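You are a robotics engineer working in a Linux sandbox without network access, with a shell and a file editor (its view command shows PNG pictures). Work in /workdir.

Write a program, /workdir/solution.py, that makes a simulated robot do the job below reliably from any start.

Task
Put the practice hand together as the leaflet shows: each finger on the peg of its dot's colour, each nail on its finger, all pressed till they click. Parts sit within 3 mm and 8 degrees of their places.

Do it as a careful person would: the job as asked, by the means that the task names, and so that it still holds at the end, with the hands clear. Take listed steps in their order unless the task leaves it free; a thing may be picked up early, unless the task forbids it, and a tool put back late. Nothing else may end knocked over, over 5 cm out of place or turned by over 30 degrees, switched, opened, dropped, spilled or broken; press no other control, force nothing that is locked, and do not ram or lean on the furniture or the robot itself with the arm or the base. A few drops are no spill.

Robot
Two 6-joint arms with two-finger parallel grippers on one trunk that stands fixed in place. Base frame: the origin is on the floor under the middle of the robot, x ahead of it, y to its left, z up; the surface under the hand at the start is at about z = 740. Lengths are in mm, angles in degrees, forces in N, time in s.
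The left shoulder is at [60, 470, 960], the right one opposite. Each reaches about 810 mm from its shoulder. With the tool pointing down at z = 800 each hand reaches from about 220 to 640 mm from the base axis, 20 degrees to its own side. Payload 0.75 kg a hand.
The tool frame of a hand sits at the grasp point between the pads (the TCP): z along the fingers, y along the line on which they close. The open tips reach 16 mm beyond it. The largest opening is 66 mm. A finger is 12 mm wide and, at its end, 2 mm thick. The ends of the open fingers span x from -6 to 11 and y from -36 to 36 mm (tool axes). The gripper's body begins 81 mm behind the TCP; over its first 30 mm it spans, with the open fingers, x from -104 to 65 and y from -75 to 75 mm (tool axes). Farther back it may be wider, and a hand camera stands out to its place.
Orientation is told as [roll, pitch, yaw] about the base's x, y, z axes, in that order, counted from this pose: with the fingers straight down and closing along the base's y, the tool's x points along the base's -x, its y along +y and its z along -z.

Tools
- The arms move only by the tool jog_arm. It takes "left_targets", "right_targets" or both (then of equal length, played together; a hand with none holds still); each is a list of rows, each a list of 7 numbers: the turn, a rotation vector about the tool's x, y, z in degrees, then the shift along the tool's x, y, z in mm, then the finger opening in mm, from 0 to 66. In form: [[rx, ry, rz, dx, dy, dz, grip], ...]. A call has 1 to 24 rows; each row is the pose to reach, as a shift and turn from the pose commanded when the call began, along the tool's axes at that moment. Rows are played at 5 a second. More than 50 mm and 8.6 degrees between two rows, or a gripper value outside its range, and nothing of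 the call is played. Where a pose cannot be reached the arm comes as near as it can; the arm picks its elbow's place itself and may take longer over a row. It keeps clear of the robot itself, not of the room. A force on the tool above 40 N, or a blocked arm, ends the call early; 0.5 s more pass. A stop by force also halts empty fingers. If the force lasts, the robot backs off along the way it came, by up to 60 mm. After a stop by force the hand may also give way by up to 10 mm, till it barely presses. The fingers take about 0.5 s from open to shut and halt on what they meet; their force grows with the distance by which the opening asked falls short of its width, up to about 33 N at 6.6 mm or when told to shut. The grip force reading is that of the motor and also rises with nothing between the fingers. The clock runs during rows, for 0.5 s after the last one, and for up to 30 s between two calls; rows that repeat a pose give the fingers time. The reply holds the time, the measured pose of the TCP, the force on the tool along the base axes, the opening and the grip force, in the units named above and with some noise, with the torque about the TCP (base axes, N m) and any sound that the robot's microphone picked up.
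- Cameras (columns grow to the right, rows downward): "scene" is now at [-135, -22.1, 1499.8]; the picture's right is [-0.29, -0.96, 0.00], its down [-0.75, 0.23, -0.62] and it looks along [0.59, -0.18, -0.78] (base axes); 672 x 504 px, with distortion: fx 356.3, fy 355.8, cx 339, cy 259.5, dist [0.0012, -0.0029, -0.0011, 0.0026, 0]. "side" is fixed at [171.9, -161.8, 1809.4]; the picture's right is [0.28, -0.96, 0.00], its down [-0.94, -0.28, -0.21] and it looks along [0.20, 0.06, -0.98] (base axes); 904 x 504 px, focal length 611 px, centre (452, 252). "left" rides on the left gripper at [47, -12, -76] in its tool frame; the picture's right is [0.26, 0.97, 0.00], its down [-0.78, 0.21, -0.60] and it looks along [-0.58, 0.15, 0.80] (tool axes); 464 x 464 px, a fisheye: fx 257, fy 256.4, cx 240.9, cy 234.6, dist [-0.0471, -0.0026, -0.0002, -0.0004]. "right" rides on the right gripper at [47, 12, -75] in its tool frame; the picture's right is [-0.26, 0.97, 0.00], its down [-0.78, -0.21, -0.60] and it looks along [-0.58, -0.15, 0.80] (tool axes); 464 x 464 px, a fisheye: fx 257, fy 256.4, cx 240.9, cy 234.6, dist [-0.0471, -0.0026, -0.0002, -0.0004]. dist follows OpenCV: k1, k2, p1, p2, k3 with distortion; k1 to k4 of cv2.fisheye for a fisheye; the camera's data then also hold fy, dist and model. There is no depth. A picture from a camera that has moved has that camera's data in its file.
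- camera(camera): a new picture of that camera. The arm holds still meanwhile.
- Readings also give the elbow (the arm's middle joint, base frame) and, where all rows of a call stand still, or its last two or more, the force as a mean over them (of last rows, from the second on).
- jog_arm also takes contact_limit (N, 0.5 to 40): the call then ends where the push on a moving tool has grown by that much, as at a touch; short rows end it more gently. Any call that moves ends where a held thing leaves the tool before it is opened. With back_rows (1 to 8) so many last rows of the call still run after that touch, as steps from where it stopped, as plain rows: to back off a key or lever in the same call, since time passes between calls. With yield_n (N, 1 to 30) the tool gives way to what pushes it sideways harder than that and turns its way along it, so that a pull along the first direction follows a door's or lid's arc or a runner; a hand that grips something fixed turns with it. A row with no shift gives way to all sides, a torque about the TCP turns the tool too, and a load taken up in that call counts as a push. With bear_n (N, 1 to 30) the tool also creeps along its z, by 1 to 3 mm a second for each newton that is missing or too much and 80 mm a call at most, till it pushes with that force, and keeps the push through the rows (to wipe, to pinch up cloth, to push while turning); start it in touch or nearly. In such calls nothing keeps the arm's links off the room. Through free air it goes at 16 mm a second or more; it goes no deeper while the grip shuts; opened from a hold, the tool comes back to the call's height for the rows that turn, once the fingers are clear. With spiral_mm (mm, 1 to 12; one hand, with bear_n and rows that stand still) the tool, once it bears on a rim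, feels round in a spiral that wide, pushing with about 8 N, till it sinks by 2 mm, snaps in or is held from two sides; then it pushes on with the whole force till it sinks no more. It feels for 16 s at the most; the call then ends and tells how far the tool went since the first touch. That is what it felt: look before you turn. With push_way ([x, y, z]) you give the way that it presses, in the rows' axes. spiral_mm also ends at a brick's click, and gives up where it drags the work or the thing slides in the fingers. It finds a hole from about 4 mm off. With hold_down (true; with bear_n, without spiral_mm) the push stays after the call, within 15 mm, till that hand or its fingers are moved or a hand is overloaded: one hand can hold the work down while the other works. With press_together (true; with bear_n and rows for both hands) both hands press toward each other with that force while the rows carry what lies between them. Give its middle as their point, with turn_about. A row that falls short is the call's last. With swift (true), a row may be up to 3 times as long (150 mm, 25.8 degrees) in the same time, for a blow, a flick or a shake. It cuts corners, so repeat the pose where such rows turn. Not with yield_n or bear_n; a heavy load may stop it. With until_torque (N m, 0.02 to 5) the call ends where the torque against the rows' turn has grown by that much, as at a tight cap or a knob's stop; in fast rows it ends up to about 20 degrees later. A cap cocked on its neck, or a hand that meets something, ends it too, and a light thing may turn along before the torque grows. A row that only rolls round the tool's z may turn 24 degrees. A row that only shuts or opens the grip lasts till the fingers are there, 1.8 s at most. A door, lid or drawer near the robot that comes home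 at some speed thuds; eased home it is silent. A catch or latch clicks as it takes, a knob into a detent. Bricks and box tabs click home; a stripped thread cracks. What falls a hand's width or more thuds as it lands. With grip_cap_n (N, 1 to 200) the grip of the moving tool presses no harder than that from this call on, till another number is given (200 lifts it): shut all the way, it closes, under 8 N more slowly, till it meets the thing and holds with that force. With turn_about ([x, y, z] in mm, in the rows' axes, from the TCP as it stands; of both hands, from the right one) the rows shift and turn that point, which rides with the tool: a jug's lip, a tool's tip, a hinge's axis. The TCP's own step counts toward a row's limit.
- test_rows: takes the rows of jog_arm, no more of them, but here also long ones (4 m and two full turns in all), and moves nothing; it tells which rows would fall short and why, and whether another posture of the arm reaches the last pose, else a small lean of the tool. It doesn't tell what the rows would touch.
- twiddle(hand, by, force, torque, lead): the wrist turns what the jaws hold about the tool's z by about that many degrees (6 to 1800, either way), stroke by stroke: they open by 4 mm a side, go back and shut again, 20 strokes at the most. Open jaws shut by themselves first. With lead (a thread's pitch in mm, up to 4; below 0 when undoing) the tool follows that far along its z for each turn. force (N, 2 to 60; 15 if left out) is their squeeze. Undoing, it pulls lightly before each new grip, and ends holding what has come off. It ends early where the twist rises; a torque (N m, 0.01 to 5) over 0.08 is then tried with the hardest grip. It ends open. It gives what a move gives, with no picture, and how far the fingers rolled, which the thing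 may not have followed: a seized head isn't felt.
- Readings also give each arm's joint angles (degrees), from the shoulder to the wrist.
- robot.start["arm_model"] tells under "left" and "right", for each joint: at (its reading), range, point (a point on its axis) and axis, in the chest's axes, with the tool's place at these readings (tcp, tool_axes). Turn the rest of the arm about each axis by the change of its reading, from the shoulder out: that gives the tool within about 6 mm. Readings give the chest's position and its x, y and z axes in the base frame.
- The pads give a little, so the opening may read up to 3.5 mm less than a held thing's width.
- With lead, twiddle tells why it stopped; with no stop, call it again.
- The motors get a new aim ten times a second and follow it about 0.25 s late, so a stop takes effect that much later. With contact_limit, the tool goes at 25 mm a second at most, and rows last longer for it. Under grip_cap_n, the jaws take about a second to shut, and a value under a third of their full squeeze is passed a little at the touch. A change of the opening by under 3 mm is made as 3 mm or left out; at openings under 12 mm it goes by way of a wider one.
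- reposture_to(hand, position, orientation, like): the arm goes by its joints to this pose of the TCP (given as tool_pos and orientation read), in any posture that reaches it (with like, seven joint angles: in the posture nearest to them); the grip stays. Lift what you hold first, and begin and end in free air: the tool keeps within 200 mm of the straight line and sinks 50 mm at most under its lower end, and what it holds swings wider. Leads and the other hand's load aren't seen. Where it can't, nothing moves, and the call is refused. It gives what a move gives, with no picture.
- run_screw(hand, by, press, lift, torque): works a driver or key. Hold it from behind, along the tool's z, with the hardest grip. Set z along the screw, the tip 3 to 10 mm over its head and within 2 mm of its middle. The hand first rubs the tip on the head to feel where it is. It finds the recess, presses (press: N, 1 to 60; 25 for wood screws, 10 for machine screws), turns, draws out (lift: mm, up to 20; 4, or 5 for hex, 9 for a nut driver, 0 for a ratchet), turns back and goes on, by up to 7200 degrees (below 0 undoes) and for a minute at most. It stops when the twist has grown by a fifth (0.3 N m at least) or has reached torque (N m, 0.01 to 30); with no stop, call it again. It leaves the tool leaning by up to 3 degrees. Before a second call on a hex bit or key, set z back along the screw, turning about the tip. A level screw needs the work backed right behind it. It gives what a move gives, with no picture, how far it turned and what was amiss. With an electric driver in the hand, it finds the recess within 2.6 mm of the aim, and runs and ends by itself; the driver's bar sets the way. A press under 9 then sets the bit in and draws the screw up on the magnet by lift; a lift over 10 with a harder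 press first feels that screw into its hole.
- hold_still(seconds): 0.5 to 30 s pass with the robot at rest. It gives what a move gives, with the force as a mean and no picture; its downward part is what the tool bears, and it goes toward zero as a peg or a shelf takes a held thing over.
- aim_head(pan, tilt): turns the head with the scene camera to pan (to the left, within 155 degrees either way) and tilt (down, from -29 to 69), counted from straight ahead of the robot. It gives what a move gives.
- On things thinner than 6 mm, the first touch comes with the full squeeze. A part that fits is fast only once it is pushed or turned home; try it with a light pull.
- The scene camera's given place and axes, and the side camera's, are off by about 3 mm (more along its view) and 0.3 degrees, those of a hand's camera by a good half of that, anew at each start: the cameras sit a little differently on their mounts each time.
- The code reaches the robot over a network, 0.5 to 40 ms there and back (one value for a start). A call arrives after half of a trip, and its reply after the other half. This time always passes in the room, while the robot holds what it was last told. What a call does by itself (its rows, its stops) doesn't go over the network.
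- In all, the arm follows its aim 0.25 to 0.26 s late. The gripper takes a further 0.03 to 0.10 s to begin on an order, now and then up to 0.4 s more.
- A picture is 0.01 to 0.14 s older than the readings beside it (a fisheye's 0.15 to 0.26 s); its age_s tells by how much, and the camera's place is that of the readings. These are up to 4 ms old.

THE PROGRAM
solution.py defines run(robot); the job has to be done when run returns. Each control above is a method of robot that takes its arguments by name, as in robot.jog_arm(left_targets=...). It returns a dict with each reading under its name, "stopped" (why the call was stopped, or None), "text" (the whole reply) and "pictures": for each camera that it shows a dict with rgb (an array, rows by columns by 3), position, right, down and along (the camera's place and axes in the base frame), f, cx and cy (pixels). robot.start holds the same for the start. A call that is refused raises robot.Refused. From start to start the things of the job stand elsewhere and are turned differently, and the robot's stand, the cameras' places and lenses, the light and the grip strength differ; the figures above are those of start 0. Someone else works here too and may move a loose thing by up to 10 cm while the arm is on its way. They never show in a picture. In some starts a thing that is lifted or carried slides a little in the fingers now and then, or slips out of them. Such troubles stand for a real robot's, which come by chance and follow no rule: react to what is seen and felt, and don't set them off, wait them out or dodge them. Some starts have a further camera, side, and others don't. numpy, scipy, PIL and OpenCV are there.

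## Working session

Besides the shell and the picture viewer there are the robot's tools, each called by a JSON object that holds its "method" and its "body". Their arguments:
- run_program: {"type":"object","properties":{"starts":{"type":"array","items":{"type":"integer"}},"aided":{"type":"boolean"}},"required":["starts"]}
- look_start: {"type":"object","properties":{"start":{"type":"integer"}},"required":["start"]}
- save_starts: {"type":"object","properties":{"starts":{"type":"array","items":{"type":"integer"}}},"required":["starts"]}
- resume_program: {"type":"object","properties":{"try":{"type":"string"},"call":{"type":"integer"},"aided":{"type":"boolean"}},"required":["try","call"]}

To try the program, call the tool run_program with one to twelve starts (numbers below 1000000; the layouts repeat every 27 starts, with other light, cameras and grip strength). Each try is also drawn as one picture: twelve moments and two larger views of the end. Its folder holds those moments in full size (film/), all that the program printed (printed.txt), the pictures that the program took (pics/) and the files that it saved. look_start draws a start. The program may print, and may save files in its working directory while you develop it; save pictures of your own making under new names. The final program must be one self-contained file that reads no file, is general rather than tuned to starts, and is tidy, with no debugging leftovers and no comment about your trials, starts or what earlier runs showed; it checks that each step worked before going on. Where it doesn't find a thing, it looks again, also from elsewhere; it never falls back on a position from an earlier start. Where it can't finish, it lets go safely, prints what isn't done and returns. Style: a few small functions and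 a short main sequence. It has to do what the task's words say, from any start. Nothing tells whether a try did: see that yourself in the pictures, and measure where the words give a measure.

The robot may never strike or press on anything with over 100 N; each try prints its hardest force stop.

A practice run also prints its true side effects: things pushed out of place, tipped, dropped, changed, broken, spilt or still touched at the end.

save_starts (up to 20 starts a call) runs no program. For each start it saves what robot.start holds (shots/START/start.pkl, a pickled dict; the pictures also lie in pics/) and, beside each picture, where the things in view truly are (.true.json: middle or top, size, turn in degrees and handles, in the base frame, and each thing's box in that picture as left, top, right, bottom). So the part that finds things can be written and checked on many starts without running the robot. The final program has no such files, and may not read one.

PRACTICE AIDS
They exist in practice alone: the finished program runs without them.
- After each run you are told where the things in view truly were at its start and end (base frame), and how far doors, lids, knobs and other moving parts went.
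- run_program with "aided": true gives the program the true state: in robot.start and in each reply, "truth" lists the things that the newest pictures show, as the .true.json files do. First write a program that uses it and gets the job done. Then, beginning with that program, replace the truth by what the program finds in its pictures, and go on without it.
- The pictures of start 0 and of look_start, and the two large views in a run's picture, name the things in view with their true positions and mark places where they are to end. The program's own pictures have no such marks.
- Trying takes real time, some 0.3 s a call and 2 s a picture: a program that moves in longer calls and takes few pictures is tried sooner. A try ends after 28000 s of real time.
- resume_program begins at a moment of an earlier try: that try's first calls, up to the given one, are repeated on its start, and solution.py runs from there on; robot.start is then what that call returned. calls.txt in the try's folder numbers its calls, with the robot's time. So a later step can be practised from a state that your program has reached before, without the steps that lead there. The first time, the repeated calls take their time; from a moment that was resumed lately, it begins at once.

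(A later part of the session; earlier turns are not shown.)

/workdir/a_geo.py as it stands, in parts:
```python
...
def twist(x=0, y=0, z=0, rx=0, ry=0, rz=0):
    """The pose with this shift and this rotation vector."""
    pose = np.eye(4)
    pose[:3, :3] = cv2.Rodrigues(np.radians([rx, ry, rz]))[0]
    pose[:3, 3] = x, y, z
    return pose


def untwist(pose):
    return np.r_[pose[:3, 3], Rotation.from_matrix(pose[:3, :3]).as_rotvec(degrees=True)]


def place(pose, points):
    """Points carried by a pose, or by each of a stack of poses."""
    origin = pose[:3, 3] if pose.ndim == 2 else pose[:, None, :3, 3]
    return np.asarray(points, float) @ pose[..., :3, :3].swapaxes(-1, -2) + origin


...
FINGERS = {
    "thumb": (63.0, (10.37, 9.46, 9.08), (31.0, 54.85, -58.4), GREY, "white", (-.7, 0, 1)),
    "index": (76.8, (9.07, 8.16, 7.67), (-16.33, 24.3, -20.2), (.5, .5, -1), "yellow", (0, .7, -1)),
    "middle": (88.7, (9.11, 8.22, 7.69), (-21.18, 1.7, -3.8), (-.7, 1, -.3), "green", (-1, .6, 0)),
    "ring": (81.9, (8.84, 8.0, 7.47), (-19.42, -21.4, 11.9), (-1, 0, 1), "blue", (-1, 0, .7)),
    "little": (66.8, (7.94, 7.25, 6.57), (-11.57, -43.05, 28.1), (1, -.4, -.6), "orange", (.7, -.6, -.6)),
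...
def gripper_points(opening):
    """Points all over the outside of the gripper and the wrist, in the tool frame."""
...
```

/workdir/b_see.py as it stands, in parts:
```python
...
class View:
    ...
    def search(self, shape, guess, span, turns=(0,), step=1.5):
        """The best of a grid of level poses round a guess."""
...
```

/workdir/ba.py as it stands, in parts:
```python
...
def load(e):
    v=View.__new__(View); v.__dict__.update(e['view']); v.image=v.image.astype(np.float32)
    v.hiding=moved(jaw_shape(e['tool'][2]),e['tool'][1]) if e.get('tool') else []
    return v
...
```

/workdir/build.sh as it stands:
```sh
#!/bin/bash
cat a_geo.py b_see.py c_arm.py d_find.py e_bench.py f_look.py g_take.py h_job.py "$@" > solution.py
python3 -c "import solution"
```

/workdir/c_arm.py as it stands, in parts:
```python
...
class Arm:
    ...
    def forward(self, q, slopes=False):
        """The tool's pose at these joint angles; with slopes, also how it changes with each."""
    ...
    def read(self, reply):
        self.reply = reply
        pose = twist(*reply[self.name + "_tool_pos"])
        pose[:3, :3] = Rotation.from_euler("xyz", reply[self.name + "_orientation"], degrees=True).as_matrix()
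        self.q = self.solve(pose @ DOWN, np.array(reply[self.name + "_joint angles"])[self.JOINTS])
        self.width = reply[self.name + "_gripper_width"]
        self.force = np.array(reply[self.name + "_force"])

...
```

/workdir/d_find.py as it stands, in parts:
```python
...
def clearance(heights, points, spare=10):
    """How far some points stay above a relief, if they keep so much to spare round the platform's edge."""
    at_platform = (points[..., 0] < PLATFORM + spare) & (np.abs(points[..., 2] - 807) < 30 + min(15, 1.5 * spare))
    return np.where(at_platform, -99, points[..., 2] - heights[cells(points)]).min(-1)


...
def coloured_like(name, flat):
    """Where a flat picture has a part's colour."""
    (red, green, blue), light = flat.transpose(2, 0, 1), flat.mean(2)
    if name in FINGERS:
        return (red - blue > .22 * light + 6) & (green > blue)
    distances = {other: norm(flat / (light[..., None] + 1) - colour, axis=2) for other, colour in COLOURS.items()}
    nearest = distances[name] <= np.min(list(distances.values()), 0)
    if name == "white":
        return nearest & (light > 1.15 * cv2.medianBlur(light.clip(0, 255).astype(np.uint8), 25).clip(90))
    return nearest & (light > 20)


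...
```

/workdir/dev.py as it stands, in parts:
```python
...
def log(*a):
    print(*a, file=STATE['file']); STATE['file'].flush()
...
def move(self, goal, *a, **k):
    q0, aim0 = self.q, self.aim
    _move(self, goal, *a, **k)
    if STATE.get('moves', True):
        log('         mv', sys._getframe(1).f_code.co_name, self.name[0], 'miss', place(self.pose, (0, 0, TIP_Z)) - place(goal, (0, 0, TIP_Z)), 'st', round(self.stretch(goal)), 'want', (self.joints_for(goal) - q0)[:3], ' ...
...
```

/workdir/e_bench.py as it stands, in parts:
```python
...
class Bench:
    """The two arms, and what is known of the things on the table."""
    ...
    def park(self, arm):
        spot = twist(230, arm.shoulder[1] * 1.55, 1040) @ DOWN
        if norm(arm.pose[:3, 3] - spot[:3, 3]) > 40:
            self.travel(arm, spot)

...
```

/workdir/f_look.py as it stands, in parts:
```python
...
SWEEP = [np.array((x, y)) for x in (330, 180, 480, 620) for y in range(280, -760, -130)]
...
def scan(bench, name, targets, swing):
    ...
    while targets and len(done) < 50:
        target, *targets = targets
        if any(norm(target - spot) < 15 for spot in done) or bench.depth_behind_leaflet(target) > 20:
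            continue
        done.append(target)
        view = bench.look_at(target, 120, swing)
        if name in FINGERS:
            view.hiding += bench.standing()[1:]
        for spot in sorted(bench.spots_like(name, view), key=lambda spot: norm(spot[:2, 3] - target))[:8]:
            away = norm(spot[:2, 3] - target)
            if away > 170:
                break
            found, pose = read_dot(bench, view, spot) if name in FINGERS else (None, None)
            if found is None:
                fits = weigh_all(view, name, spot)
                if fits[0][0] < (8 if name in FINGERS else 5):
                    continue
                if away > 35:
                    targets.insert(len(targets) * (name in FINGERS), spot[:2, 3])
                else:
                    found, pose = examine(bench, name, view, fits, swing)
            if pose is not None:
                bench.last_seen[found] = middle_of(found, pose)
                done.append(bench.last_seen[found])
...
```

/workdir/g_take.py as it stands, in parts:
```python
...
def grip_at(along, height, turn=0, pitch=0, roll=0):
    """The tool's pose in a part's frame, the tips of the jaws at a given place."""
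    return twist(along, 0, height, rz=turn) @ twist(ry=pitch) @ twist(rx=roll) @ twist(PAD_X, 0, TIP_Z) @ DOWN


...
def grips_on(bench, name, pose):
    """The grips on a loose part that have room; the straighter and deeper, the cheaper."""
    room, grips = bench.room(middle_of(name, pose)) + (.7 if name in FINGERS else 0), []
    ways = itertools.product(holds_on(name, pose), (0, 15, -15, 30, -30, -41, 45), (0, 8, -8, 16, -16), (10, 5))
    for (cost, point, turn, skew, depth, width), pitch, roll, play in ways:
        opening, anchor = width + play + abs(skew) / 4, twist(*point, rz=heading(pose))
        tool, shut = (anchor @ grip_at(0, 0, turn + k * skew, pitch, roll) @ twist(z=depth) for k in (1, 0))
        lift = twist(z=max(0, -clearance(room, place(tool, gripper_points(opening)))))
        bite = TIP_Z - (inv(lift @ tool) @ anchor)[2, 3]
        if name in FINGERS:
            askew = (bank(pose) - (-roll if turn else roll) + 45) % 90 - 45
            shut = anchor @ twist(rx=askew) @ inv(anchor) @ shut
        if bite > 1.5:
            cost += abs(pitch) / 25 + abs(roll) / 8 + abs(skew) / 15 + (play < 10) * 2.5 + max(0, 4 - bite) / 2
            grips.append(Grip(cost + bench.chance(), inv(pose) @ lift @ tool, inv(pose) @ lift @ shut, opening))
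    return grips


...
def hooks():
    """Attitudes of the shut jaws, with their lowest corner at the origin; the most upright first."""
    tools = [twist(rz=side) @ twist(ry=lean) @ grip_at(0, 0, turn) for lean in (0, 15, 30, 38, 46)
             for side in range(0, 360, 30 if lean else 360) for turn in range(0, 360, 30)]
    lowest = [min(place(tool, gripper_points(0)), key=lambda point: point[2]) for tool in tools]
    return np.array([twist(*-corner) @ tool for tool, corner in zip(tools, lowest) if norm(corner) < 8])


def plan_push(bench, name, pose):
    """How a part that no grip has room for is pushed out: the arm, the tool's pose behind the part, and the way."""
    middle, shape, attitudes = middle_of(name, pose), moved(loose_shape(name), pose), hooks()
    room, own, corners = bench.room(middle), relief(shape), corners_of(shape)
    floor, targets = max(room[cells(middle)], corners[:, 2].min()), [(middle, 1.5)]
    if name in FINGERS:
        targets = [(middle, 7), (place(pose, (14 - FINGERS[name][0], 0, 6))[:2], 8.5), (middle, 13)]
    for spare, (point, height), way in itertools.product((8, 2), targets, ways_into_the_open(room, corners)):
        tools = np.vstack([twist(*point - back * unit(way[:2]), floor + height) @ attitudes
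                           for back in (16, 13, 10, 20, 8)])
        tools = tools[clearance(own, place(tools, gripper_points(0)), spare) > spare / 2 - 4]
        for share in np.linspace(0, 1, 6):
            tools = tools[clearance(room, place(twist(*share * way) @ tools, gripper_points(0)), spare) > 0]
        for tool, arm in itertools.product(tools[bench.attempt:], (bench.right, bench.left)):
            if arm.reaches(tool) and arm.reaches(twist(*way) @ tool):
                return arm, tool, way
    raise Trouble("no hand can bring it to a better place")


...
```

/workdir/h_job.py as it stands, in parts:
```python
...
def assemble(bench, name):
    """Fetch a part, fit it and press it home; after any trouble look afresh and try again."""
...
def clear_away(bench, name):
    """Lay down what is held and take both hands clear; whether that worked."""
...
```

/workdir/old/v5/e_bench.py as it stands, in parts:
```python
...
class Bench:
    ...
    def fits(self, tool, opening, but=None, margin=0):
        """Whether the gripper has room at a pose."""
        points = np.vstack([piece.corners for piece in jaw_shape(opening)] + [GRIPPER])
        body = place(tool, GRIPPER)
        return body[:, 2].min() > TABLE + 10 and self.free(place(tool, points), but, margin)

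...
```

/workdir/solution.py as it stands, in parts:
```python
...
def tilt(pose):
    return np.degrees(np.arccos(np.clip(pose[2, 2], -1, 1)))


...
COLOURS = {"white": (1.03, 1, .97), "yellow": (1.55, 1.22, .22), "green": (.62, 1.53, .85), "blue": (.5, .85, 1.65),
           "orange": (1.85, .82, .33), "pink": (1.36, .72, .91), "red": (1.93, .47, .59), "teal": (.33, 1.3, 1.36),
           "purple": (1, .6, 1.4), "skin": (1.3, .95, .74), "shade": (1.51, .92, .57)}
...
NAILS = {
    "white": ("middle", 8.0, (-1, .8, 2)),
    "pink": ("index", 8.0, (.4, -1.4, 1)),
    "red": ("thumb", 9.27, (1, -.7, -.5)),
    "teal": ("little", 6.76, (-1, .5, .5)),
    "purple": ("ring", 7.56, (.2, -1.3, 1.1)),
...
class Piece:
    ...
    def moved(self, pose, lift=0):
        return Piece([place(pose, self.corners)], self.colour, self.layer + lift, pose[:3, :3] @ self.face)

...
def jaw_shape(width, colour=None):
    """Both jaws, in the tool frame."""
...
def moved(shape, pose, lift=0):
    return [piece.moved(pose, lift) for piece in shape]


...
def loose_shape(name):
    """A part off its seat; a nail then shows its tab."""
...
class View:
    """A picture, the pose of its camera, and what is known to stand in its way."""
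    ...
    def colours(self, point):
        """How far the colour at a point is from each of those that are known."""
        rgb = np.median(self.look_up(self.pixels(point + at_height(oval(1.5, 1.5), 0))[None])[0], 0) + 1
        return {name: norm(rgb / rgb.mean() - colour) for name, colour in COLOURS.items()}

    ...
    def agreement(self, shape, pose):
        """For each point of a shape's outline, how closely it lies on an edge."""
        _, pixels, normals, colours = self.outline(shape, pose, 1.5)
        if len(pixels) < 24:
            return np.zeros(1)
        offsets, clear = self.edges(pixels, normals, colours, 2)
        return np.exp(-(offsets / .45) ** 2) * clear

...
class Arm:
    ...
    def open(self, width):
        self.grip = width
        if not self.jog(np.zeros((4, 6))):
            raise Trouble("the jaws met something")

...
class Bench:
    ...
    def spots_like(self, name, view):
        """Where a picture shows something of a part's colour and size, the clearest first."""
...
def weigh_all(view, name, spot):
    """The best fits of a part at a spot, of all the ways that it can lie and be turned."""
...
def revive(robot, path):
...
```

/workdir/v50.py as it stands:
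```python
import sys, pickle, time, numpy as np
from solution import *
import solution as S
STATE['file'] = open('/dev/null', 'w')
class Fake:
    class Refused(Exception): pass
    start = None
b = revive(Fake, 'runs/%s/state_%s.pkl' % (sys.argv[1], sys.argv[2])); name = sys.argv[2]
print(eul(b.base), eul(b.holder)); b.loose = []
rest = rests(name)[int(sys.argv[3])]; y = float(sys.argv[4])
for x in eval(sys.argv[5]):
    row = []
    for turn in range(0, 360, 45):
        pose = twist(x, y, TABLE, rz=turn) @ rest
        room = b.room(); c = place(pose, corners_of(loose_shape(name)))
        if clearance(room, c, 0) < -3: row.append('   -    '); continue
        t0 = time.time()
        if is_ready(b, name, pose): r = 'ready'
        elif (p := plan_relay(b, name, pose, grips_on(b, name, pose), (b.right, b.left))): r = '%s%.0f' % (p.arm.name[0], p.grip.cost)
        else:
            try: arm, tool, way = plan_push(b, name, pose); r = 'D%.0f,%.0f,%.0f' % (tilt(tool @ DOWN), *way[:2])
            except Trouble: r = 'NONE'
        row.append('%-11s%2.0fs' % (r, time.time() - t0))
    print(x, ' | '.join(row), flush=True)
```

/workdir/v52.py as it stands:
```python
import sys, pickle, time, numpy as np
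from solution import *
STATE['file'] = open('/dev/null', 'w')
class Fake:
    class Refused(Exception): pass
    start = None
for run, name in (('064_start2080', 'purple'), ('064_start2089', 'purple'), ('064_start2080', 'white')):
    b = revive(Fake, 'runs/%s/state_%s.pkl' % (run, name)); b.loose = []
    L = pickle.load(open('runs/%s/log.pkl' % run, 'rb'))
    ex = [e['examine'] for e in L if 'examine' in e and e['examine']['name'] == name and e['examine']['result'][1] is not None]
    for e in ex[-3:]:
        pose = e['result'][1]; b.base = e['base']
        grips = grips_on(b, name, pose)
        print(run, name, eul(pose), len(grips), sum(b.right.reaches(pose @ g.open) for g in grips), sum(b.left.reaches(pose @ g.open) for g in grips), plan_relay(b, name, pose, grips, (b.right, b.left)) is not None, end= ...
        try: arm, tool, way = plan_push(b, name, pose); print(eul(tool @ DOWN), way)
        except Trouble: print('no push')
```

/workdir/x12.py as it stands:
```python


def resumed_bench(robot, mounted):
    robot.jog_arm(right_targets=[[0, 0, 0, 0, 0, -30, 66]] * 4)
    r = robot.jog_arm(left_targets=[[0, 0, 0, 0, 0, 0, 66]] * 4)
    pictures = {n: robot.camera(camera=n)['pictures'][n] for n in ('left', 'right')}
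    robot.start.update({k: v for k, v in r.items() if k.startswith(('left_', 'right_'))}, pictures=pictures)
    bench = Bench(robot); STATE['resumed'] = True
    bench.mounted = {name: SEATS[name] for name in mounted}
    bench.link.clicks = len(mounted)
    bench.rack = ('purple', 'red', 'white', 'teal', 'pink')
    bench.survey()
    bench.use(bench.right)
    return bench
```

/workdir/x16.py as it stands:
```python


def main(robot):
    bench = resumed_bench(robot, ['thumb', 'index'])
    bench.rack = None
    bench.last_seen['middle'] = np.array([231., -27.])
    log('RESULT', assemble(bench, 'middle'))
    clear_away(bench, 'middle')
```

```bash
cd /workdir && cat > x17.py <<'E'


def main(robot):
    bench = Bench(robot); arm = bench.right
    bench.park(bench.left)
    for opening, side, lean, turn, z in [(30, 0, 0, 0, 742), (30, 0, 0, 90, 742), (30, 0, 15, 0, 742), (30, 0, 16, 90, 742), (30, 0, 30, 0, 742), (30, 0, 41, 0, 742),
                                      (30, 0, 45, 180, 742), (0, 0, 30, 90, 750), (0, 0, 46, 90, 752), (0, 0, 46, 90, 744), (0, 0, 54, 90, 750), (0, 0, 38, 0, 745), (0, 0, 50, 180, 750), (0, 0, 46, 120, 750)]:
        tool = twist(300, -60, z, rz=side) @ twist(ry=lean) @ grip_at(0, 0, turn)
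        arm.grip = opening
        try: arm.move(twist(z=110) @ tool)
        except Trouble: continue
        xs = np.arange(266, 150, -5); first_bad = None
        for span in range(2):
            rows = [[*map(float, np.roll(untwist(inv(arm.forward(arm.aim)) @ twist(x - 300) @ tool), 3)), float(opening)] for x in xs]
            text = robot.test_rows(right_targets=rows)['text']
            import re
            if not span: log(text[:400])
            m = re.search(r'row (\d+)', text)
            if not m: break
            first_bad = xs[int(m[1]) - 1]; xs = np.arange(first_bad + 6, first_bad - 2, -1)
        if first_bad is not None:
            p = place(twist(first_bad - 300) @ tool, gripper_points(opening))
            gap = np.hypot(np.maximum(p[:, 0] - 180, 0), np.maximum(np.abs(p[:, 2] - 807) - 30, 0))
            log('RESULT', opening, side, lean, turn, z, 'first bad x', first_bad, 'gap %.1f' % gap.min(), gripper_points(opening)[gap.argmin()])
E
./build.sh dev.py x17.py
```

```text
(no output)
```

{"method": "resume_program", "body": {"try": "065_start2092", "call": 1}}

```text
start 2092: the program crashed; ended at 1 s after 0 calls; force stops 0; side effects: none; picture: runs/070_start2092/film.png
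truly, at the start (base frame, mm): practice thumb middle [492.0, -49.0, 748.0], turned 176.0 degrees; red false nail middle [492.0, -576.0, 768.0], turned -31.0 degrees; practice index finger middle [490.0, 94.0, 748.0], turned -177.0 degrees; pink false nail middle [490.0, -457.0, 768.0], turned -69.0 degrees; practice middle finger middle [231.0, -27.0, 748.0], turned 8.0 degrees; white false nail middle [490.0, -537.0, 768.0], turned -85.0 degrees; practice ring finger middle [327.0, 211.0, 748.0], turned 112.0 degrees; purple false nail middle [491.0, -616.0, 768.0], turned -101.0 degrees; practice little finger middle [412.0, 128.0, 748.0], turned 126.0 degrees; teal false nail middle [491.0, -496.0, 768.0], turned -117.0 degrees; practice hand base middle [420.0, -250.0, 766.0], turned -90.0 degrees
truly, at the end (base frame, mm): practice thumb middle [492.0, -49.0, 748.0], turned 176.0 degrees; red false nail middle [492.0, -576.0, 768.0], turned -31.0 degrees; practice index finger middle [490.0, 94.0, 748.0], turned -177.0 degrees; pink false nail middle [490.0, -457.0, 768.0], turned -69.0 degrees; practice middle finger middle [231.0, -27.0, 748.0], turned 8.0 degrees; white false nail middle [490.0, -537.0, 768.0], turned -85.0 degrees; practice ring finger middle [327.0, 211.0, 748.0], turned 112.0 degrees; purple false nail middle [491.0, -616.0, 768.0], turned -101.0 degrees; practice little finger middle [412.0, 128.0, 748.0], turned 126.0 degrees; teal false nail middle [491.0, -496.0, 768.0], turned -117.0 degrees; practice hand base middle [420.0, -250.0, 766.0], turned -90.0 degrees
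Traceback (most recent call last):
  File "solution.py", line 1748, in run
    (main if 'main' in globals() else _run)(robot)
    ~~~~~~~~~~~~~~~~~~~~~~~~~~~~~~~~~~~~~~~^^^^^^^
  File "solution.py", line 1756, in main
    bench = Bench(robot); arm = bench.right
  File "solution.py", line 1742, in init
    _init(self, robot); STATE['bench'] = self
    ~~~~~^^^^^^^^^^^^^
  File "solution.py", line 846, in __init__
    self.right, self.left = Arm(self.link, "right"), Arm(self.link, "left")
                            ~~~^^^^^^^^^^^^^^^^^^^^
  File "solution.py", line 529, in __init__
    self.mount = inv(self.forward(self.q)) @ View(start["pictures"][name]).pose
                                                  ~~~~~~~~~~~~~~~~~^^^^^^
KeyError: 'right'
```

{"method": "run_program", "body": {"starts": [2092]}}

```text
start 2092: the program ran to its end; ended at 61 s after 49 calls; force stops 0; side effects: none; picture: runs/071_start2092/film.png
truly, at the start (base frame, mm): practice thumb middle [492.0, -49.0, 748.0], turned 176.0 degrees; red false nail middle [492.0, -576.0, 768.0], turned -31.0 degrees; practice index finger middle [490.0, 94.0, 748.0], turned -177.0 degrees; pink false nail middle [490.0, -457.0, 768.0], turned -69.0 degrees; practice middle finger middle [231.0, -27.0, 748.0], turned 8.0 degrees; white false nail middle [490.0, -537.0, 768.0], turned -85.0 degrees; practice ring finger middle [327.0, 211.0, 748.0], turned 112.0 degrees; purple false nail middle [491.0, -616.0, 768.0], turned -101.0 degrees; practice little finger middle [412.0, 128.0, 748.0], turned 126.0 degrees; teal false nail middle [491.0, -496.0, 768.0], turned -117.0 degrees; practice hand base middle [420.0, -250.0, 766.0], turned -90.0 degrees
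truly, at the end (base frame, mm): practice thumb middle [492.0, -49.0, 748.0], turned 176.0 degrees; red false nail middle [492.0, -576.0, 768.0], turned -31.0 degrees; practice index finger middle [490.0, 94.0, 748.0], turned -177.0 degrees; pink false nail middle [490.0, -457.0, 768.0], turned -69.0 degrees; practice middle finger middle [231.0, -27.0, 748.0], turned 8.0 degrees; white false nail middle [490.0, -537.0, 768.0], turned -85.0 degrees; practice ring finger middle [327.0, 211.0, 748.0], turned 112.0 degrees; purple false nail middle [491.0, -616.0, 768.0], turned -101.0 degrees; practice little finger middle [412.0, 128.0, 748.0], turned 126.0 degrees; teal false nail middle [491.0, -496.0, 768.0], turned -117.0 degrees; practice hand base middle [420.0, -250.0, 766.0], turned -90.0 degrees; practice hand leaflet middle [688.0, -132.0, 873.0], turned -86.0 degrees
```

```bash
cd /workdir && grep -E "RESULT|TROUBLE" runs/071_start2092/log.txt; grep -m2 -A1 "row" runs/071_start2092/log.txt | cut -c1-400
```

```text
RESULT 30 0 0 0 742 first bad x 231 gap 0.0 [ 60.   3. -63.]
RESULT 30 0 0 90 742 first bad x 250 gap 2.3 [-40.  75. -81.]
RESULT 30 0 15 0 742 first bad x 181 gap 0.0 [ 16.7  25.3 -19. ]
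RESULT 30 0 16 90 742 first bad x 198 gap 0.0 [ 17.8  38.8 -32.8]
RESULT 30 0 30 0 742 first bad x 171 gap 0.0 [ 16.7  25.3 -19. ]
RESULT 30 0 41 0 742 first bad x 163 gap 0.0 [ 16.7  25.3 -19. ]
RESULT 30 0 45 180 742 first bad x 166 gap 1.0 [-16.86  19.26 -25.04]
RESULT 0 0 30 90 750 first bad x 172 gap 0.0 [ 17.8  23.8 -32.8]
RESULT 0 0 46 90 752 first bad x 167 gap 0.0 [-0.84 15.18 -6.8 ]
RESULT 0 0 46 90 744 first bad x 163 gap 0.0 [  0.12  30.36 -29.9 ]
RESULT 0 0 54 90 750 first bad x 162 gap 0.0 [ 6.02 17.   -6.8 ]
RESULT 0 0 38 0 745 first bad x 166 gap 0.0 [ 16.7  10.3 -19. ]
RESULT 0 0 50 180 750 first bad x 167 gap 4.0 [-9.33  2.13 -4.37]
RESULT 0 0 46 120 750 first bad x 170 gap 0.0 [ 0.42 16.58 -6.8 ]
right hand would fall short: row 8, 9, 10, 11, 12, 13, 14, 15, 16, 17, 18, 19, 20, 21, 22, 23, 24 (row 8: the arm would meet the robot's body; short by 4.0 mm and 0.0 degrees; no clear posture reaches the last pose from here)
RESULT 30 0 0 0 742 first bad x 231 gap 0.0 [ 60.   3. -63.]
--
right hand would fall short: row 5, 6, 7, 8, 9, 10, 11, 12, 13, 14, 15, 16, 17, 18, 19, 20, 21, 22, 23, 24 (row 5: the arm would meet the robot's body; short by 7.0 mm and 0.0 degrees; no clear posture reaches the last pose from here)
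RESULT 30 0 0 90 742 first bad x 250 gap 2.3 [-40.  75. -81.]
```

```bash
cd /workdir && cat > v53.py <<'E'
import sys, pickle, glob, numpy as np
from solution import *
def view(e):
    v = View.__new__(View); v.__dict__.update(e['view']); v.image = v.image.astype(np.float32)
    t = e['tool']; v.hiding = moved(jaw_shape(t[2]), t[1]); return v
out = []
for d in sorted(glob.glob('runs/064*')):
    L = pickle.load(open(d + '/log.pkl', 'rb'))
    for k, e in enumerate(L):
        x = e.get('examine')
        if not x or x['name'] not in NAILS: continue
        t = [t for t in x['truth'] if x['name'] in t['name']]
        at = x['fits'][0][2][:3, 3] if x['result'][1] is None else x['result'][1][:3, 3]
        dist = norm(np.array(t[0]['centre'][:2]) - at[:2]) if t else -1
        row = [d[-4:], k, x['name'], 'dist %3.0f' % dist, 'first %3.0f' % x['fits'][0][0], at.round()]
        if x['result'][1] is not None:
            pose = x['result'][1]; shape = loose_shape(x['name'])
            v2, v1 = view(e), view(L[x['before']])
            a = v2.agreement(shape, pose)
            c = [v.colours(place(pose, (-9, 0, 2))) for v in (v1, v2)]
            row += ['second %3.0f mean %.2f' % ((a - .3).sum(), a.mean()), 'tilt %3.0f' % tilt(pose), [min(cc, key=cc.get) for cc in c]]
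        out.append((dist < 12 and dist >= 0, row))
for good in (True, False):
    print('GOOD' if good else 'FALSE'); seen = set()
    for g, row in out:
        key = (row[0], row[2], tuple((row[5] / 15).round()[:2]), len(row))
        if g == good and key not in seen: seen.add(key); print(*row)
E
python3 v53.py | cut -c1-150
```

```text
GOOD
2080 453 pink dist   8 first  19 [ 411. -380.  748.] second   6 mean 0.41 tilt  90 ['pink', 'pink']
2080 475 pink dist   3 first  23 [ 316. -528.  746.] second  -4 mean 0.24 tilt  50 ['pink', 'pink']
2080 479 pink dist   2 first  22 [ 316. -589.  746.] second  22 mean 0.66 tilt  45 ['pink', 'pink']
2080 483 pink dist   8 first  17 [ 278. -636.  747.] second  19 mean 0.63 tilt  22 ['pink', 'pink']
2080 503 red dist   7 first  29 [ 364. -543.  744.] second  41 mean 0.78 tilt 180 ['red', 'red']
2080 511 red dist   7 first  40 [ 351. -547.  744.] second  56 mean 0.89 tilt 180 ['red', 'red']
2080 515 red dist   6 first  12 [ 333. -721.  749.] second  15 mean 0.54 tilt  90 ['pink', 'pink']
2080 519 red dist   8 first  23 [ 406. -718.  747.] second  11 mean 0.45 tilt  40 ['red', 'red']
2080 523 red dist   1 first  26 [ 359. -703.  747.] second  29 mean 0.81 tilt  22 ['red', 'red']
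2080 541 teal dist   6 first  43 [ 268. -332.  758.] second  29 mean 0.60 tilt 180 ['teal', 'teal']
2080 545 teal dist   9 first  23 [ 293. -156.  760.] second   3 mean 0.34 tilt  51 ['teal', 'teal']
2080 549 teal dist   9 first  29 [297. -78. 747.] second  13 mean 0.50 tilt  22 ['teal', 'teal']
2080 570 purple dist   8 first  24 [ 222. -271.  744.] second   6 mean 0.38 tilt 180 ['purple', 'white']
2081 117 white dist   8 first   9 [ 334. -157.  748.] second   6 mean 0.40 tilt  90 ['white', 'white']
2081 121 white dist   4 first  14 [ 295. -118.  748.] second  17 mean 0.52 tilt  90 ['white', 'white']
2081 125 white dist  11 first  23 [ 545. -337.  747.] second  36 mean 0.81 tilt  22 ['white', 'white']
2081 142 pink dist   6 first  36 [360. -38. 758.] second  16 mean 0.46 tilt 180 ['pink', 'pink']
2081 146 pink dist   8 first  37 [296. -99. 744.] second   3 mean 0.33 tilt 180 ['pink', 'pink']
2081 150 pink dist   2 first  22 [ 274. -158.  748.] second   8 mean 0.43 tilt  90 ['pink', 'pink']
2081 154 pink dist   6 first  31 [281. -92. 742.] second  40 mean 0.90 tilt  46 ['pink', 'pink']
2081 158 pink dist   2 first  30 [ 273. -126.  746.] second   2 mean 0.33 tilt  45 ['pink', 'pink']
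2081 162 pink dist   2 first  22 [ 278. -122.  747.] second  17 mean 0.59 tilt  22 ['pink', 'pink']
2081 181 red dist   9 first  16 [491. -27. 763.] second   8 mean 0.40 tilt  90 ['red', 'red']
2081 185 red dist   4 first  29 [296. -17. 747.] second   6 mean 0.38 tilt  22 ['red', 'red']
2081 203 teal dist   2 first  31 [ 370. -234.  758.] second  23 mean 0.55 tilt 180 ['white', 'teal']
2081 207 teal dist  10 first  30 [ 412. -310.  744.] second  28 mean 0.66 tilt 180 ['teal', 'teal']
2081 211 teal dist  10 first  17 [ 445. -336.  747.] second  -4 mean 0.24 tilt  90 ['teal', 'teal']
2081 215 teal dist  11 first  16 [ 528. -418.  745.] second  26 mean 0.81 tilt  51 ['teal', 'teal']
2081 236 purple dist   2 first  40 [ 325. -203.  744.] second  36 mean 0.70 tilt 180 ['purple', 'purple']
2081 240 purple dist   1 first  42 [ 275. -201.  744.] second  -7 mean 0.23 tilt 180 ['purple', 'purple']
2081 244 purple dist   1 first  15 [ 439. -327.  748.] second  -1 mean 0.29 tilt  90 ['purple', 'purple']
2081 248 purple dist   8 first  11 [ 506. -382.  746.] second  38 mean 0.87 tilt  49 ['purple', 'purple']
2081 256 purple dist  10 first  11 [ 550. -386.  746.] second  25 mean 0.69 tilt  45 ['purple', 'purple']
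2081 266 purple dist  10 first  27 [ 542. -380.  747.] second   1 mean 0.31 tilt  22 ['purple', 'white']
2083 115 white dist   5 first  23 [ 256. -218.  746.] second -11 mean 0.09 tilt  43 ['white', 'white']
2083 119 white dist   5 first  19 [ 442. -519.  747.] second  21 mean 0.59 tilt  22 ['white', 'white']
2083 139 pink dist   6 first  43 [ 304. -170.  758.] second  48 mean 0.80 tilt 180 ['pink', 'pink']
2083 143 pink dist   5 first  41 [ 255. -140.  744.] second   8 mean 0.39 tilt 180 ['pink', 'pink']
2083 147 pink dist   5 first  39 [254. -81. 744.] second   1 mean 0.31 tilt 180 ['pink', 'pink']
2083 151 pink dist   5 first  36 [281. -35. 744.] second  34 mean 0.70 tilt 180 ['pink', 'pink']
2083 155 pink dist   5 first  32 [ 389. -129.  758.] second  44 mean 0.78 tilt 180 ['pink', 'pink']
2083 159 pink dist   6 first  26 [ 486. -544.  746.] second  37 mean 0.85 tilt  45 ['pink', 'pink']
2083 181 red dist   4 first  42 [405. -75. 758.] second  44 mean 0.73 tilt 180 ['red', 'red']
2083 185 red dist   5 first  37 [345. -17. 744.] second  47 mean 0.82 tilt 180 ['red', 'red']
2083 191 red dist   5 first  19 [ 384. -117.  763.] second  12 mean 0.47 tilt  90 ['red', 'red']
2083 195 red dist   4 first  20 [381. -35. 747.] second  18 mean 0.56 tilt  40 ['red', 'red']
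2083 199 red dist   4 first  36 [383. -36. 747.] second  41 mean 0.84 tilt  22 ['red', 'red']
2083 219 teal dist   6 first  37 [ 311. -272.  758.] second  44 mean 0.80 tilt 180 ['teal', 'teal']
2083 223 teal dist   6 first  17 [ 352. -740.  747.] second  22 mean 0.67 tilt  93 ['teal', 'teal']
2083 227 teal dist   3 first  13 [ 341. -724.  745.] second  27 mean 0.71 tilt  53 ['teal', 'teal']
2083 231 teal dist   5 first  14 [ 334. -739.  747.] second  20 mean 0.69 tilt  22 ['teal', 'teal']
2083 248 purple dist   6 first  23 [ 216. -274.  746.] second  25 mean 0.77 tilt  47 ['purple', 'purple']
2083 252 purple dist   4 first  21 [ 355. -389.  746.] second -16 mean 0.06 tilt  46 ['white', 'purple']
2083 256 purple dist   6 first  16 [ 356. -445.  747.] second  14 mean 0.57 tilt  22 ['purple', 'purple']
2085 117 white dist   8 first  15 [ 364. -301.  771.] second  -6 mean 0.21 tilt  63 ['white', 'white']
2085 121 white dist  11 first  28 [ 304. -341.  746.] second  17 mean 0.59 tilt  45 ['white', 'white']
2085 125 white dist   2 first  31 [ 298. -156.  747.] second  21 mean 0.60 tilt  22 ['white', 'white']
2085 142 pink dist   5 first  29 [ 346. -238.  758.] second  19 mean 0.49 tilt 180 ['pink', 'pink']
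2085 149 pink dist   2 first  34 [ 348. -257.  760.] second  16 mean 0.53 tilt  45 ['pink', 'pink']
2085 153 pink dist   2 first  31 [ 321. -157.  747.] second  23 mean 0.63 tilt  22 ['pink', 'pink']
2085 172 red dist   3 first  39 [437. -76. 744.] second  22 mean 0.55 tilt 180 ['red', 'red']
2085 176 red dist   5 first   7 [341. -61. 740.]
2085 181 red dist   6 first  14 [346. -57. 749.] second  -8 mean 0.18 tilt  90 ['red', 'red']
2085 185 red dist   5 first  27 [ 288. -115.  747.] second  19 mean 0.59 tilt  40 ['red', 'red']
2085 189 red dist   6 first  32 [362. -78. 747.] second  38 mean 0.81 tilt  22 ['red', 'red']
2085 206 teal dist  12 first  34 [ 367. -412.  758.] second  11 mean 0.42 tilt 180 ['teal', 'teal']
2085 210 teal dist   6 first  16 [ 450. -522.  745.] second   2 mean 0.34 tilt  51 ['teal', 'teal']
2085 214 teal dist   2 first  13 [ 441. -495.  746.] second -11 mean 0.13 tilt  58 ['teal', 'teal']
2085 222 teal dist   6 first  18 [ 464. -540.  747.] second  -0 mean 0.30 tilt  22 ['teal', 'teal']
2085 239 purple dist   8 first  44 [ 296. -358.  744.] second  37 mean 0.72 tilt 180 ['purple', 'purple']
2085 243 purple dist   5 first  13 [ 467. -499.  748.] second   3 mean 0.34 tilt  94 ['purple', 'purple']
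2085 247 purple dist   7 first  20 [ 439. -553.  746.] second   8 mean 0.43 tilt  47 ['purple', 'purple']
2086 144 white dist   7 first  41 [ 277. -273.  744.] second  34 mean 0.70 tilt 180 ['white', 'white']
2086 148 white dist  12 first  29 [ 408. -591.  744.] second  32 mean 0.65 tilt 180 ['white', 'white']
2086 152 white dist   3 first  16 [ 446. -579.  748.] second  19 mean 0.60 tilt  90 ['white', 'white']
2086 156 white dist   2 first  14 [ 445. -636.  746.] second -12 mean 0.12 tilt  45 ['white', 'white']
2086 160 white dist   8 first  25 [ 565. -703.  747.] second  27 mean 0.68 tilt  22 ['white', 'white']
2086 179 pink dist   7 first  33 [ 344. -144.  758.] second  24 mean 0.54 tilt 180 ['pink', 'pink']
2086 183 pink dist   2 first  31 [ 305. -173.  746.] second  21 mean 0.59 tilt  45 ['pink', 'pink']
2086 187 pink dist   3 first  15 [ 301. -143.  747.] second  15 mean 0.56 tilt  22 ['pink', 'pink']
2086 204 red dist   7 first  17 [459. -47. 747.] second  15 mean 0.57 tilt  38 ['red', 'red']
2086 208 red dist   3 first  33 [460. -35. 747.] second  13 mean 0.47 tilt  31 ['red', 'red']
2086 232 teal dist   9 first  36 [ 398. -337.  744.] second  34 mean 0.69 tilt 180 ['white', 'teal']
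2086 236 teal dist   8 first  28 [ 377. -426.  744.] second  12 mean 0.44 tilt 180 ['teal', 'teal']
2086 240 teal dist   2 first  13 [ 407. -702.  747.] second  -3 mean 0.25 tilt  90 ['teal', 'teal']
2086 244 teal dist   8 first  22 [ 361. -735.  746.] second  31 mean 0.78 tilt  51 ['teal', 'teal']
2086 270 purple dist   4 first  19 [ 366. -241.  772.] second  -8 mean 0.17 tilt  66 ['purple', 'purple']
2086 274 purple dist   6 first  35 [ 300. -180.  747.] second  10 mean 0.44 tilt  22 ['purple', 'purple']
2089 93 white dist   9 first  21 [ 279. -337.  746.] second  14 mean 0.55 tilt  45 ['white', 'white']
2089 97 white dist   1 first  15 [ 376. -478.  747.] second  23 mean 0.70 tilt  22 ['white', 'white']
2089 117 pink dist   5 first  12 [ 340. -250.  771.] second  15 mean 0.57 tilt  63 ['pink', 'pink']
2089 121 pink dist   3 first  33 [ 300. -138.  747.] second   9 mean 0.43 tilt  22 ['pink', 'pink']
2089 137 red dist   6 first   8 [ 424. -194.  772.] second  -9 mean 0.15 tilt  67 ['red', 'red']
2089 153 red dist   3 first  37 [ 420. -657.  744.] second  22 mean 0.54 tilt 180 ['red', 'red']
2089 159 red dist   7 first  14 [ 481. -115.  749.] second   6 mean 0.40 tilt  90 ['red', 'shade']
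2089 163 red dist   8 first  24 [383. -75. 747.] second  24 mean 0.64 tilt  40 ['red', 'red']
2089 187 teal dist   1 first  45 [ 269. -362.  744.] second  30 mean 0.65 tilt 180 ['teal', 'teal']
2089 203 teal dist   5 first  21 [ 238. -725.  744.] second  35 mean 0.72 tilt 180 ['teal', 'teal']
2089 207 teal dist   7 first  19 [ 299. -746.  744.] second  -7 mean 0.22 tilt 180 ['teal', 'teal']
2089 211 teal dist   6 first  15 [ 306. -722.  747.] second   3 mean 0.36 tilt  90 ['teal', 'teal']
2089 215 teal dist   2 first  25 [ 283. -634.  746.] second   3 mean 0.34 tilt  51 ['teal', 'teal']
2089 242 purple dist   2 first  50 [ 286. -348.  744.] second  19 mean 0.52 tilt 180 ['purple', 'purple']
FALSE
2080 138 white dist 262 first   5 [ 324. -421.  750.]
2080 140 white dist 309 first   5 [ 373. -444.  751.]
2080 153 white dist 479 first   6 [ 520. -542.  740.]
2080 154 white dist 468 first   8 [ 522. -523.  740.]
2080 161 white dist 266 first   6 [ 322. -427.  750.]
2080 163 white dist 346 first   6 [ 397. -471.  750.]
2080 165 white dist 306 first   6 [ 374. -440.  750.]
2080 167 white dist 387 first   6 [ 422. -504.  750.]
2080 170 white dist 428 first   8 [ 447. -538.  750.]
2080 185 white dist 347 first   5 [ 365. -495.  750.]
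2080 198 white dist 283 first   5 [ 335. -439.  773.]
2080 202 white dist 266 first   5 [ 342. -413.  750.]
2080 226 white dist 486 first  11 [ 520. -552.  741.]
2080 229 white dist 470 first   7 [ 467. -575.  740.]
2080 232 white dist 447 first   7 [ 526. -488.  740.]
2080 233 white dist 457 first   6 [ 525. -505.  740.]
2080 234 white dist 436 first   8 [ 528. -469.  740.]
2080 237 white dist 309 first   6 [ 461. -338.  755.]
2080 238 white dist 301 first   8 [ 465. -309.  752.] second  13 mean 0.51 tilt  63 ['white', 'white']
2080 274 white dist 299 first   9 [ 463. -311.  763.]
2080 275 white dist 305 first   7 [ 463. -326.  763.]
2080 294 white dist 384 first   6 [ 422. -500.  750.]
2080 315 white dist 422 first   8 [ 409. -556.  750.]
2080 319 white dist 318 first   8 [ 463. -353.  753.]
2080 329 white dist 347 first   8 [ 399. -472.  750.]
2080 331 white dist 457 first   6 [ 464. -561.  750.]
2080 345 white dist 350 first   7 [ 399. -476.  750.]
2080 354 white dist 300 first   6 [ 340. -455.  750.]
2080 359 white dist 458 first   9 [ 455. -568.  749.]
2080 370 white dist 307 first   7 [ 338. -465.  750.]
2080 382 white dist 261 first   8 [ 341. -408.  750.]
2080 385 white dist 312 first   5 [ 355. -460.  773.]
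2080 393 white dist 289 first   6 [ 466. -270.  789.]
2080 598 white dist 199 first   6 [ 385. -184.  771.]
2080 633 white dist 315 first   5 [ 466. -343.  748.] second -14 mean 0.07 tilt  58 ['white', 'white']
2080 640 white dist 276 first   6 [ 356. -416.  751.]
2080 650 white dist 406 first   6 [ 402. -542.  750.]
2080 653 white dist 330 first   6 [ 352. -483.  750.]
2080 656 white dist 420 first   7 [ 443. -530.  750.]
2080 743 white dist 465 first   8 [ 447. -582.  750.]
2080 756 white dist 312 first   5 [ 384. -439.  740.]
2080 786 white dist 321 first   6 [ 502. -256.  740.]
2080 801 white dist 365 first   7 [ 373. -511.  750.]
2085 218 teal dist  14 first  21 [ 460. -549.  746.] second   9 mean 0.45 tilt  51 ['teal', 'teal']
2086 142 white dist 251 first   5 [ 485. -135.  770.]
```

```bash
cd /workdir && cat > v54.py <<'E'
import sys, pickle, glob, numpy as np
from solution import *
import solution as S
STATE['file'] = open('/dev/null', 'w')
class Fake:
    class Refused(Exception): pass
    start = None
def view(e):
    v = View.__new__(View); v.__dict__.update(e['view']); v.image = v.image.astype(np.float32)
    t = e['tool']; v.hiding = moved(jaw_shape(t[2]), t[1]); return v
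old = S.coloured_like
def new(name, flat):
    light = flat.mean(2)
    distances = {other: norm(flat / (light[..., None] + 1) - colour, axis=2) for other, colour in COLOURS.items()}
    nearest = distances[name] <= np.min(list(distances.values()), 0)
    around = cv2.medianBlur(light.clip(0, 255).astype(np.uint8), 25).astype(np.float32)
    return nearest & (light > around + np.maximum(.15 * around, 16))
b = revive(Fake, 'runs/064_start2080/state_white.pkl'); b.last_seen['white'] = np.zeros(2)
L = pickle.load(open('runs/064_start2080/log.pkl', 'rb'))
truth = np.array((183, -191))
for k, e in enumerate(L[:450]):
    if e['tag'] != 'look' or k < 125: continue
    v = view(e); target = e['fits'][0][2][:2, 3]
    if norm(target - truth) > 200: continue
    row = []
    for f in (old, new):
        S.coloured_like = f
        spots = sorted(b.spots_like('white', v), key=lambda s: norm(s[:2, 3] - target))
        near = [(i, s) for i, s in enumerate(spots) if norm(s[:2, 3] - truth) < 15]
        row += [len(spots), [(i, round(weigh_all(v, 'white', s)[0][0])) for i, s in near]]
    print(k, target.round(), *row, flush=True)
E
python3 v54.py
```

```text
136 [ 274. -242.] 29 [] 45 [(4, 14)]
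156 [ 274. -242.] 33 [] 44 []
173 [ 274. -242.] 39 [] 55 [(7, 26)]
176 [ 330. -110.] 29 [] 36 [(8, 32)]
177 [ 330. -240.] 45 [] 58 [(14, 31)]
182 [ 274. -242.] 34 [] 41 []
196 [ 274. -242.] 30 [] 53 [(4, 12)]
200 [ 274. -242.] 35 [] 54 [(5, 30)]
205 [ 330. -110.] 17 [] 27 [(7, 21)]
206 [ 330. -240.] 34 [] 47 [(13, 9)]
210 [ 274. -242.] 31 [] 39 []
211 [ 374. -142.] 32 [] 44 [(18, 21)]
287 [ 330. -110.] 27 [] 41 [(9, 33)]
288 [ 330. -240.] 45 [] 52 [(15, 29)]
337 [ 330. -110.] 15 [] 31 [(8, 25)]
338 [ 330. -240.] 33 [] 43 [(13, 9)]
390 [ 330. -110.] 26 [] 45 [(10, 34)]
391 [ 330. -240.] 34 [] 53 [(12, 13)]
396 [ 368. -134.] 28 [] 47 [(19, 23)]
437 [ 330. -110.] 28 [] 40 [(9, 32)]
438 [ 330. -240.] 45 [] 54 [(13, 32)]
```

```bash
cd /workdir && python3 - <<'E'
def sub(f, a, b):
    s = open(f).read(); assert s.count(a) == 1, (f, a, s.count(a)); open(f, 'w').write(s.replace(a, b))
sub('d_find.py', '''        return nearest & (light > 1.15 * cv2.medianBlur(light.clip(0, 255).astype(np.uint8), 25).clip(90))
''', '''        around = cv2.medianBlur(light.clip(0, 255).astype(np.uint8), 25)
        return nearest & (light - around > np.maximum(.15 * around, 16))
''')
sub('f_look.py', '''spot[:2, 3] - target))[:8]:''', '''spot[:2, 3] - target))[:16]:''')
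sub('f_look.py', '''if fits[0][0] < (8 if name in FINGERS else 5):''', '''if fits[0][0] < (8 if name in FINGERS else 9 if name == "white" else 5):''')
sub('g_take.py', '''        lift = twist(z=max(0, -clearance(room, place(tool, gripper_points(opening)))))
''', '''        points = place(tool, gripper_points(opening))
        lift = twist(z=max(0, -clearance(room, points, 3)))
''')
sub('g_take.py', '''            cost += abs(pitch) / 25 + abs(roll) / 8 + abs(skew) / 15 + (play < 10) * 2.5 + max(0, 4 - bite) / 2
''', '''            cost += abs(pitch) / 25 + abs(roll) / 8 + abs(skew) / 15 + (play < 10) * 2.5 + max(0, 4 - bite) / 2
            cost += 20 * (clearance(room, place(lift, points)) < -1)
''')
sub('g_take.py', '(middle, 13)]', '(middle, 14)]')
sub('g_take.py', '(16, 13, 10, 20, 8)', '(16, 13, 10, 20, 8, 6)')
E
./build.sh dev.py x12.py x16.py; python3 v52.py;  python3 v50.py 064_start2089 middle 0 -60 "(160,170,175,180,184,187,190,200)" & python3 v50.py 064_start2080 purple 5 -270 "[170,180,190,200,210,220,230]" > o1.txt; wait; cat o1.txt
```

```text
064_start2080 purple [ 221.4 -270.2  744.2  180.     0.   100.2] 12 8 0 True no push
064_start2080 purple [ 220.4 -272.1  744.2  180.     0.   100.7] 8 4 0 True no push
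064_start2080 purple [ 221.1 -270.9  744.2  180.     0.   100.5] 10 6 0 True no push
064_start2089 purple [ 286.5 -348.3  744.2  180.     0.   101.3] 1 0 0 False [ 290.4 -340.4  757.7    0.    15.   -90. ] [-10.42 -59.09   0.  ]
064_start2089 purple [ 287.  -347.7  744.2  180.     0.   101.7] 0 0 0 False [ 291.4 -340.2  757.6    7.6   13.   -29.1] [-10.42 -59.09   0.  ]
064_start2089 purple [ 285.9 -348.2  744.2  180.     0.   101.8] 2 0 0 False [ 289.8 -340.3  757.7    0.    15.   -90. ] [-10.42 -59.09   0.  ]
064_start2080 white [ 466.1 -343.   747.9  -57.6   -9.4  -94.9] 0 0 0 False no push
064_start2080 white [ 457.5 -313.   761.8   57.7   -8.7   94.6] 494 375 0 True no push
064_start2080 white [ 467.3 -342.8  747.8  -57.9   -8.7  -93.9] 0 0 0 False no push
[ 422.4 -303.6  753.7    0.    -0.    -0.3] [ 348.8 -610.2  769.     0.     0.    15. ]
160 r2          0s | r24         0s | NONE        2s | r27         0s | r22         0s | r27         0s | NONE        2s | r24         0s
170 r2          0s | l23         0s | NONE        3s | r24         0s | r2          0s | r24         0s | NONE        2s | r23         0s
175 r2          0s | r4          0s | NONE        3s | r23         0s | r2          0s | r23         0s | NONE        3s | r4          0s
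180 r2          0s | r4          0s | NONE        3s | r4          0s | r2          0s | r5          0s | NONE        3s | r4          0s
184 r2          0s | r3          0s | NONE        3s | r5          0s | r2          0s | r4          0s | D46,30,-52  3s | r3          0s
187 r2          0s | r3          0s | D46,30,52   2s | r3          0s | r2          0s | l4          0s | D46,30,-52  2s | r3          0s
190 r2          0s | r3          0s | D46,60,0    2s | r3          0s | r2          0s | r3          0s | D46,60,0    2s | r3          0s
200 r1          0s | l3          0s | r27         0s | r3          0s | r1          0s | l3          0s | l27         0s | r3          0s
[ 365.7 -247.4  753.7    0.     0.     0.3] [ 393.3 -495.4  769.     0.     0.    36. ]
170 NONE        1s | NONE        1s | NONE        1s | NONE        1s | NONE        1s | NONE        1s | NONE        1s | NONE        1s
180 NONE        1s | NONE        1s | NONE        1s | NONE        1s | NONE        1s | NONE        1s | NONE        1s | NONE        1s
190 r22         0s | D30,23,19   1s | r23         0s | r24         0s | r22         0s | D30,23,-19  1s | r23         0s | r24         0s
200 r2          0s | r25         0s | r3          0s | r24         0s | r2          0s | NONE        0s | r3          0s | r4          0s
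210 r2          0s | r23         0s | r3          0s | r4          0s | r2          0s | r4          0s | r3          0s | r4          0s
220 r2          0s | r23         0s | r2          0s | r3          0s | r2          0s | r23         0s | r3          0s | r4          0s
230    -     |    -     | r2          0s |    -     |    -     |    -     | r2          0s |    -    
```

```bash
cd /workdir && sed -i 's/for lean in (0, 15, 30, 38, 46)$/for lean in (0, 15, 30, 38, 46, 53)/' g_take.py && ./build.sh dev.py x12.py x16.py && python3 v50.py 064_start2089 middle 0 -60 "(175,180,184,187)"; cat > x16.py <<'E'


def main(robot):
    bench = resumed_bench(robot, ['thumb', 'index'])
    bench.rack = None
    SWEEP[:] = SWEEP[10:13]
    bench.last_seen['middle'] = np.array([190., -100.])
    log('RESULT', assemble(bench, 'middle'))
    clear_away(bench, 'middle')
E
./build.sh dev.py x12.py x16.py
```

```text
[ 422.4 -303.6  753.7    0.    -0.    -0.3] [ 348.8 -610.2  769.     0.     0.    15. ]
175 r2          0s | r4          0s | NONE        3s | r23         0s | r2          0s | r23         0s | NONE        3s | r4          0s
180 r2          0s | r4          0s | NONE        3s | r4          0s | r2          0s | r4          0s | NONE        3s | r4          0s
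184 r2          0s | r3          0s | D53,30,52   2s | r4          0s | r2          0s | r4          0s | D53,30,-52  2s | r3          0s
187 r2          0s | l3          0s | D53,60,0    2s | r3          0s | r2          0s | l3          0s | D53,60,0    2s | r3          0s
```

{"method": "resume_program", "body": {"try": "065_start2092", "call": 168, "aided": true}}

```text
start 2092: the program ran to its end; ended at 565 s after 123 calls; force stops 0; side effects: none; picture: runs/072_start2092/film.png
truly, at the start (base frame, mm): practice thumb middle [492.0, -49.0, 748.0], turned 176.0 degrees; red false nail middle [492.0, -576.0, 768.0], turned -31.0 degrees; practice index finger middle [490.0, 94.0, 748.0], turned -177.0 degrees; pink false nail middle [490.0, -457.0, 768.0], turned -69.0 degrees; practice middle finger middle [231.0, -27.0, 748.0], turned 8.0 degrees; white false nail middle [490.0, -537.0, 768.0], turned -85.0 degrees; practice ring finger middle [327.0, 211.0, 748.0], turned 112.0 degrees; purple false nail middle [491.0, -616.0, 768.0], turned -101.0 degrees; practice little finger middle [412.0, 128.0, 748.0], turned 126.0 degrees; teal false nail middle [491.0, -496.0, 768.0], turned -117.0 degrees; practice hand base middle [420.0, -250.0, 766.0], turned -90.0 degrees
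truly, at the end (base frame, mm): practice thumb middle [436.0, -170.0, 762.0], turned -90.0 degrees; red false nail middle [492.0, -576.0, 768.0], turned -31.0 degrees; practice index finger middle [369.0, -213.0, 762.0], turned -90.0 degrees; pink false nail middle [490.0, -457.0, 768.0], turned -69.0 degrees; practice middle finger middle [356.0, -246.0, 762.0], turned -90.0 degrees; white false nail middle [490.0, -537.0, 768.0], turned -85.0 degrees; practice ring finger middle [327.0, 211.0, 748.0], turned 112.0 degrees; purple false nail middle [491.0, -616.0, 768.0], turned -101.0 degrees; practice little finger middle [412.0, 128.0, 748.0], turned 126.0 degrees; teal false nail middle [491.0, -496.0, 768.0], turned -117.0 degrees; nail holder middle [496.0, -537.0, 755.0], turned -89.0 degrees
```

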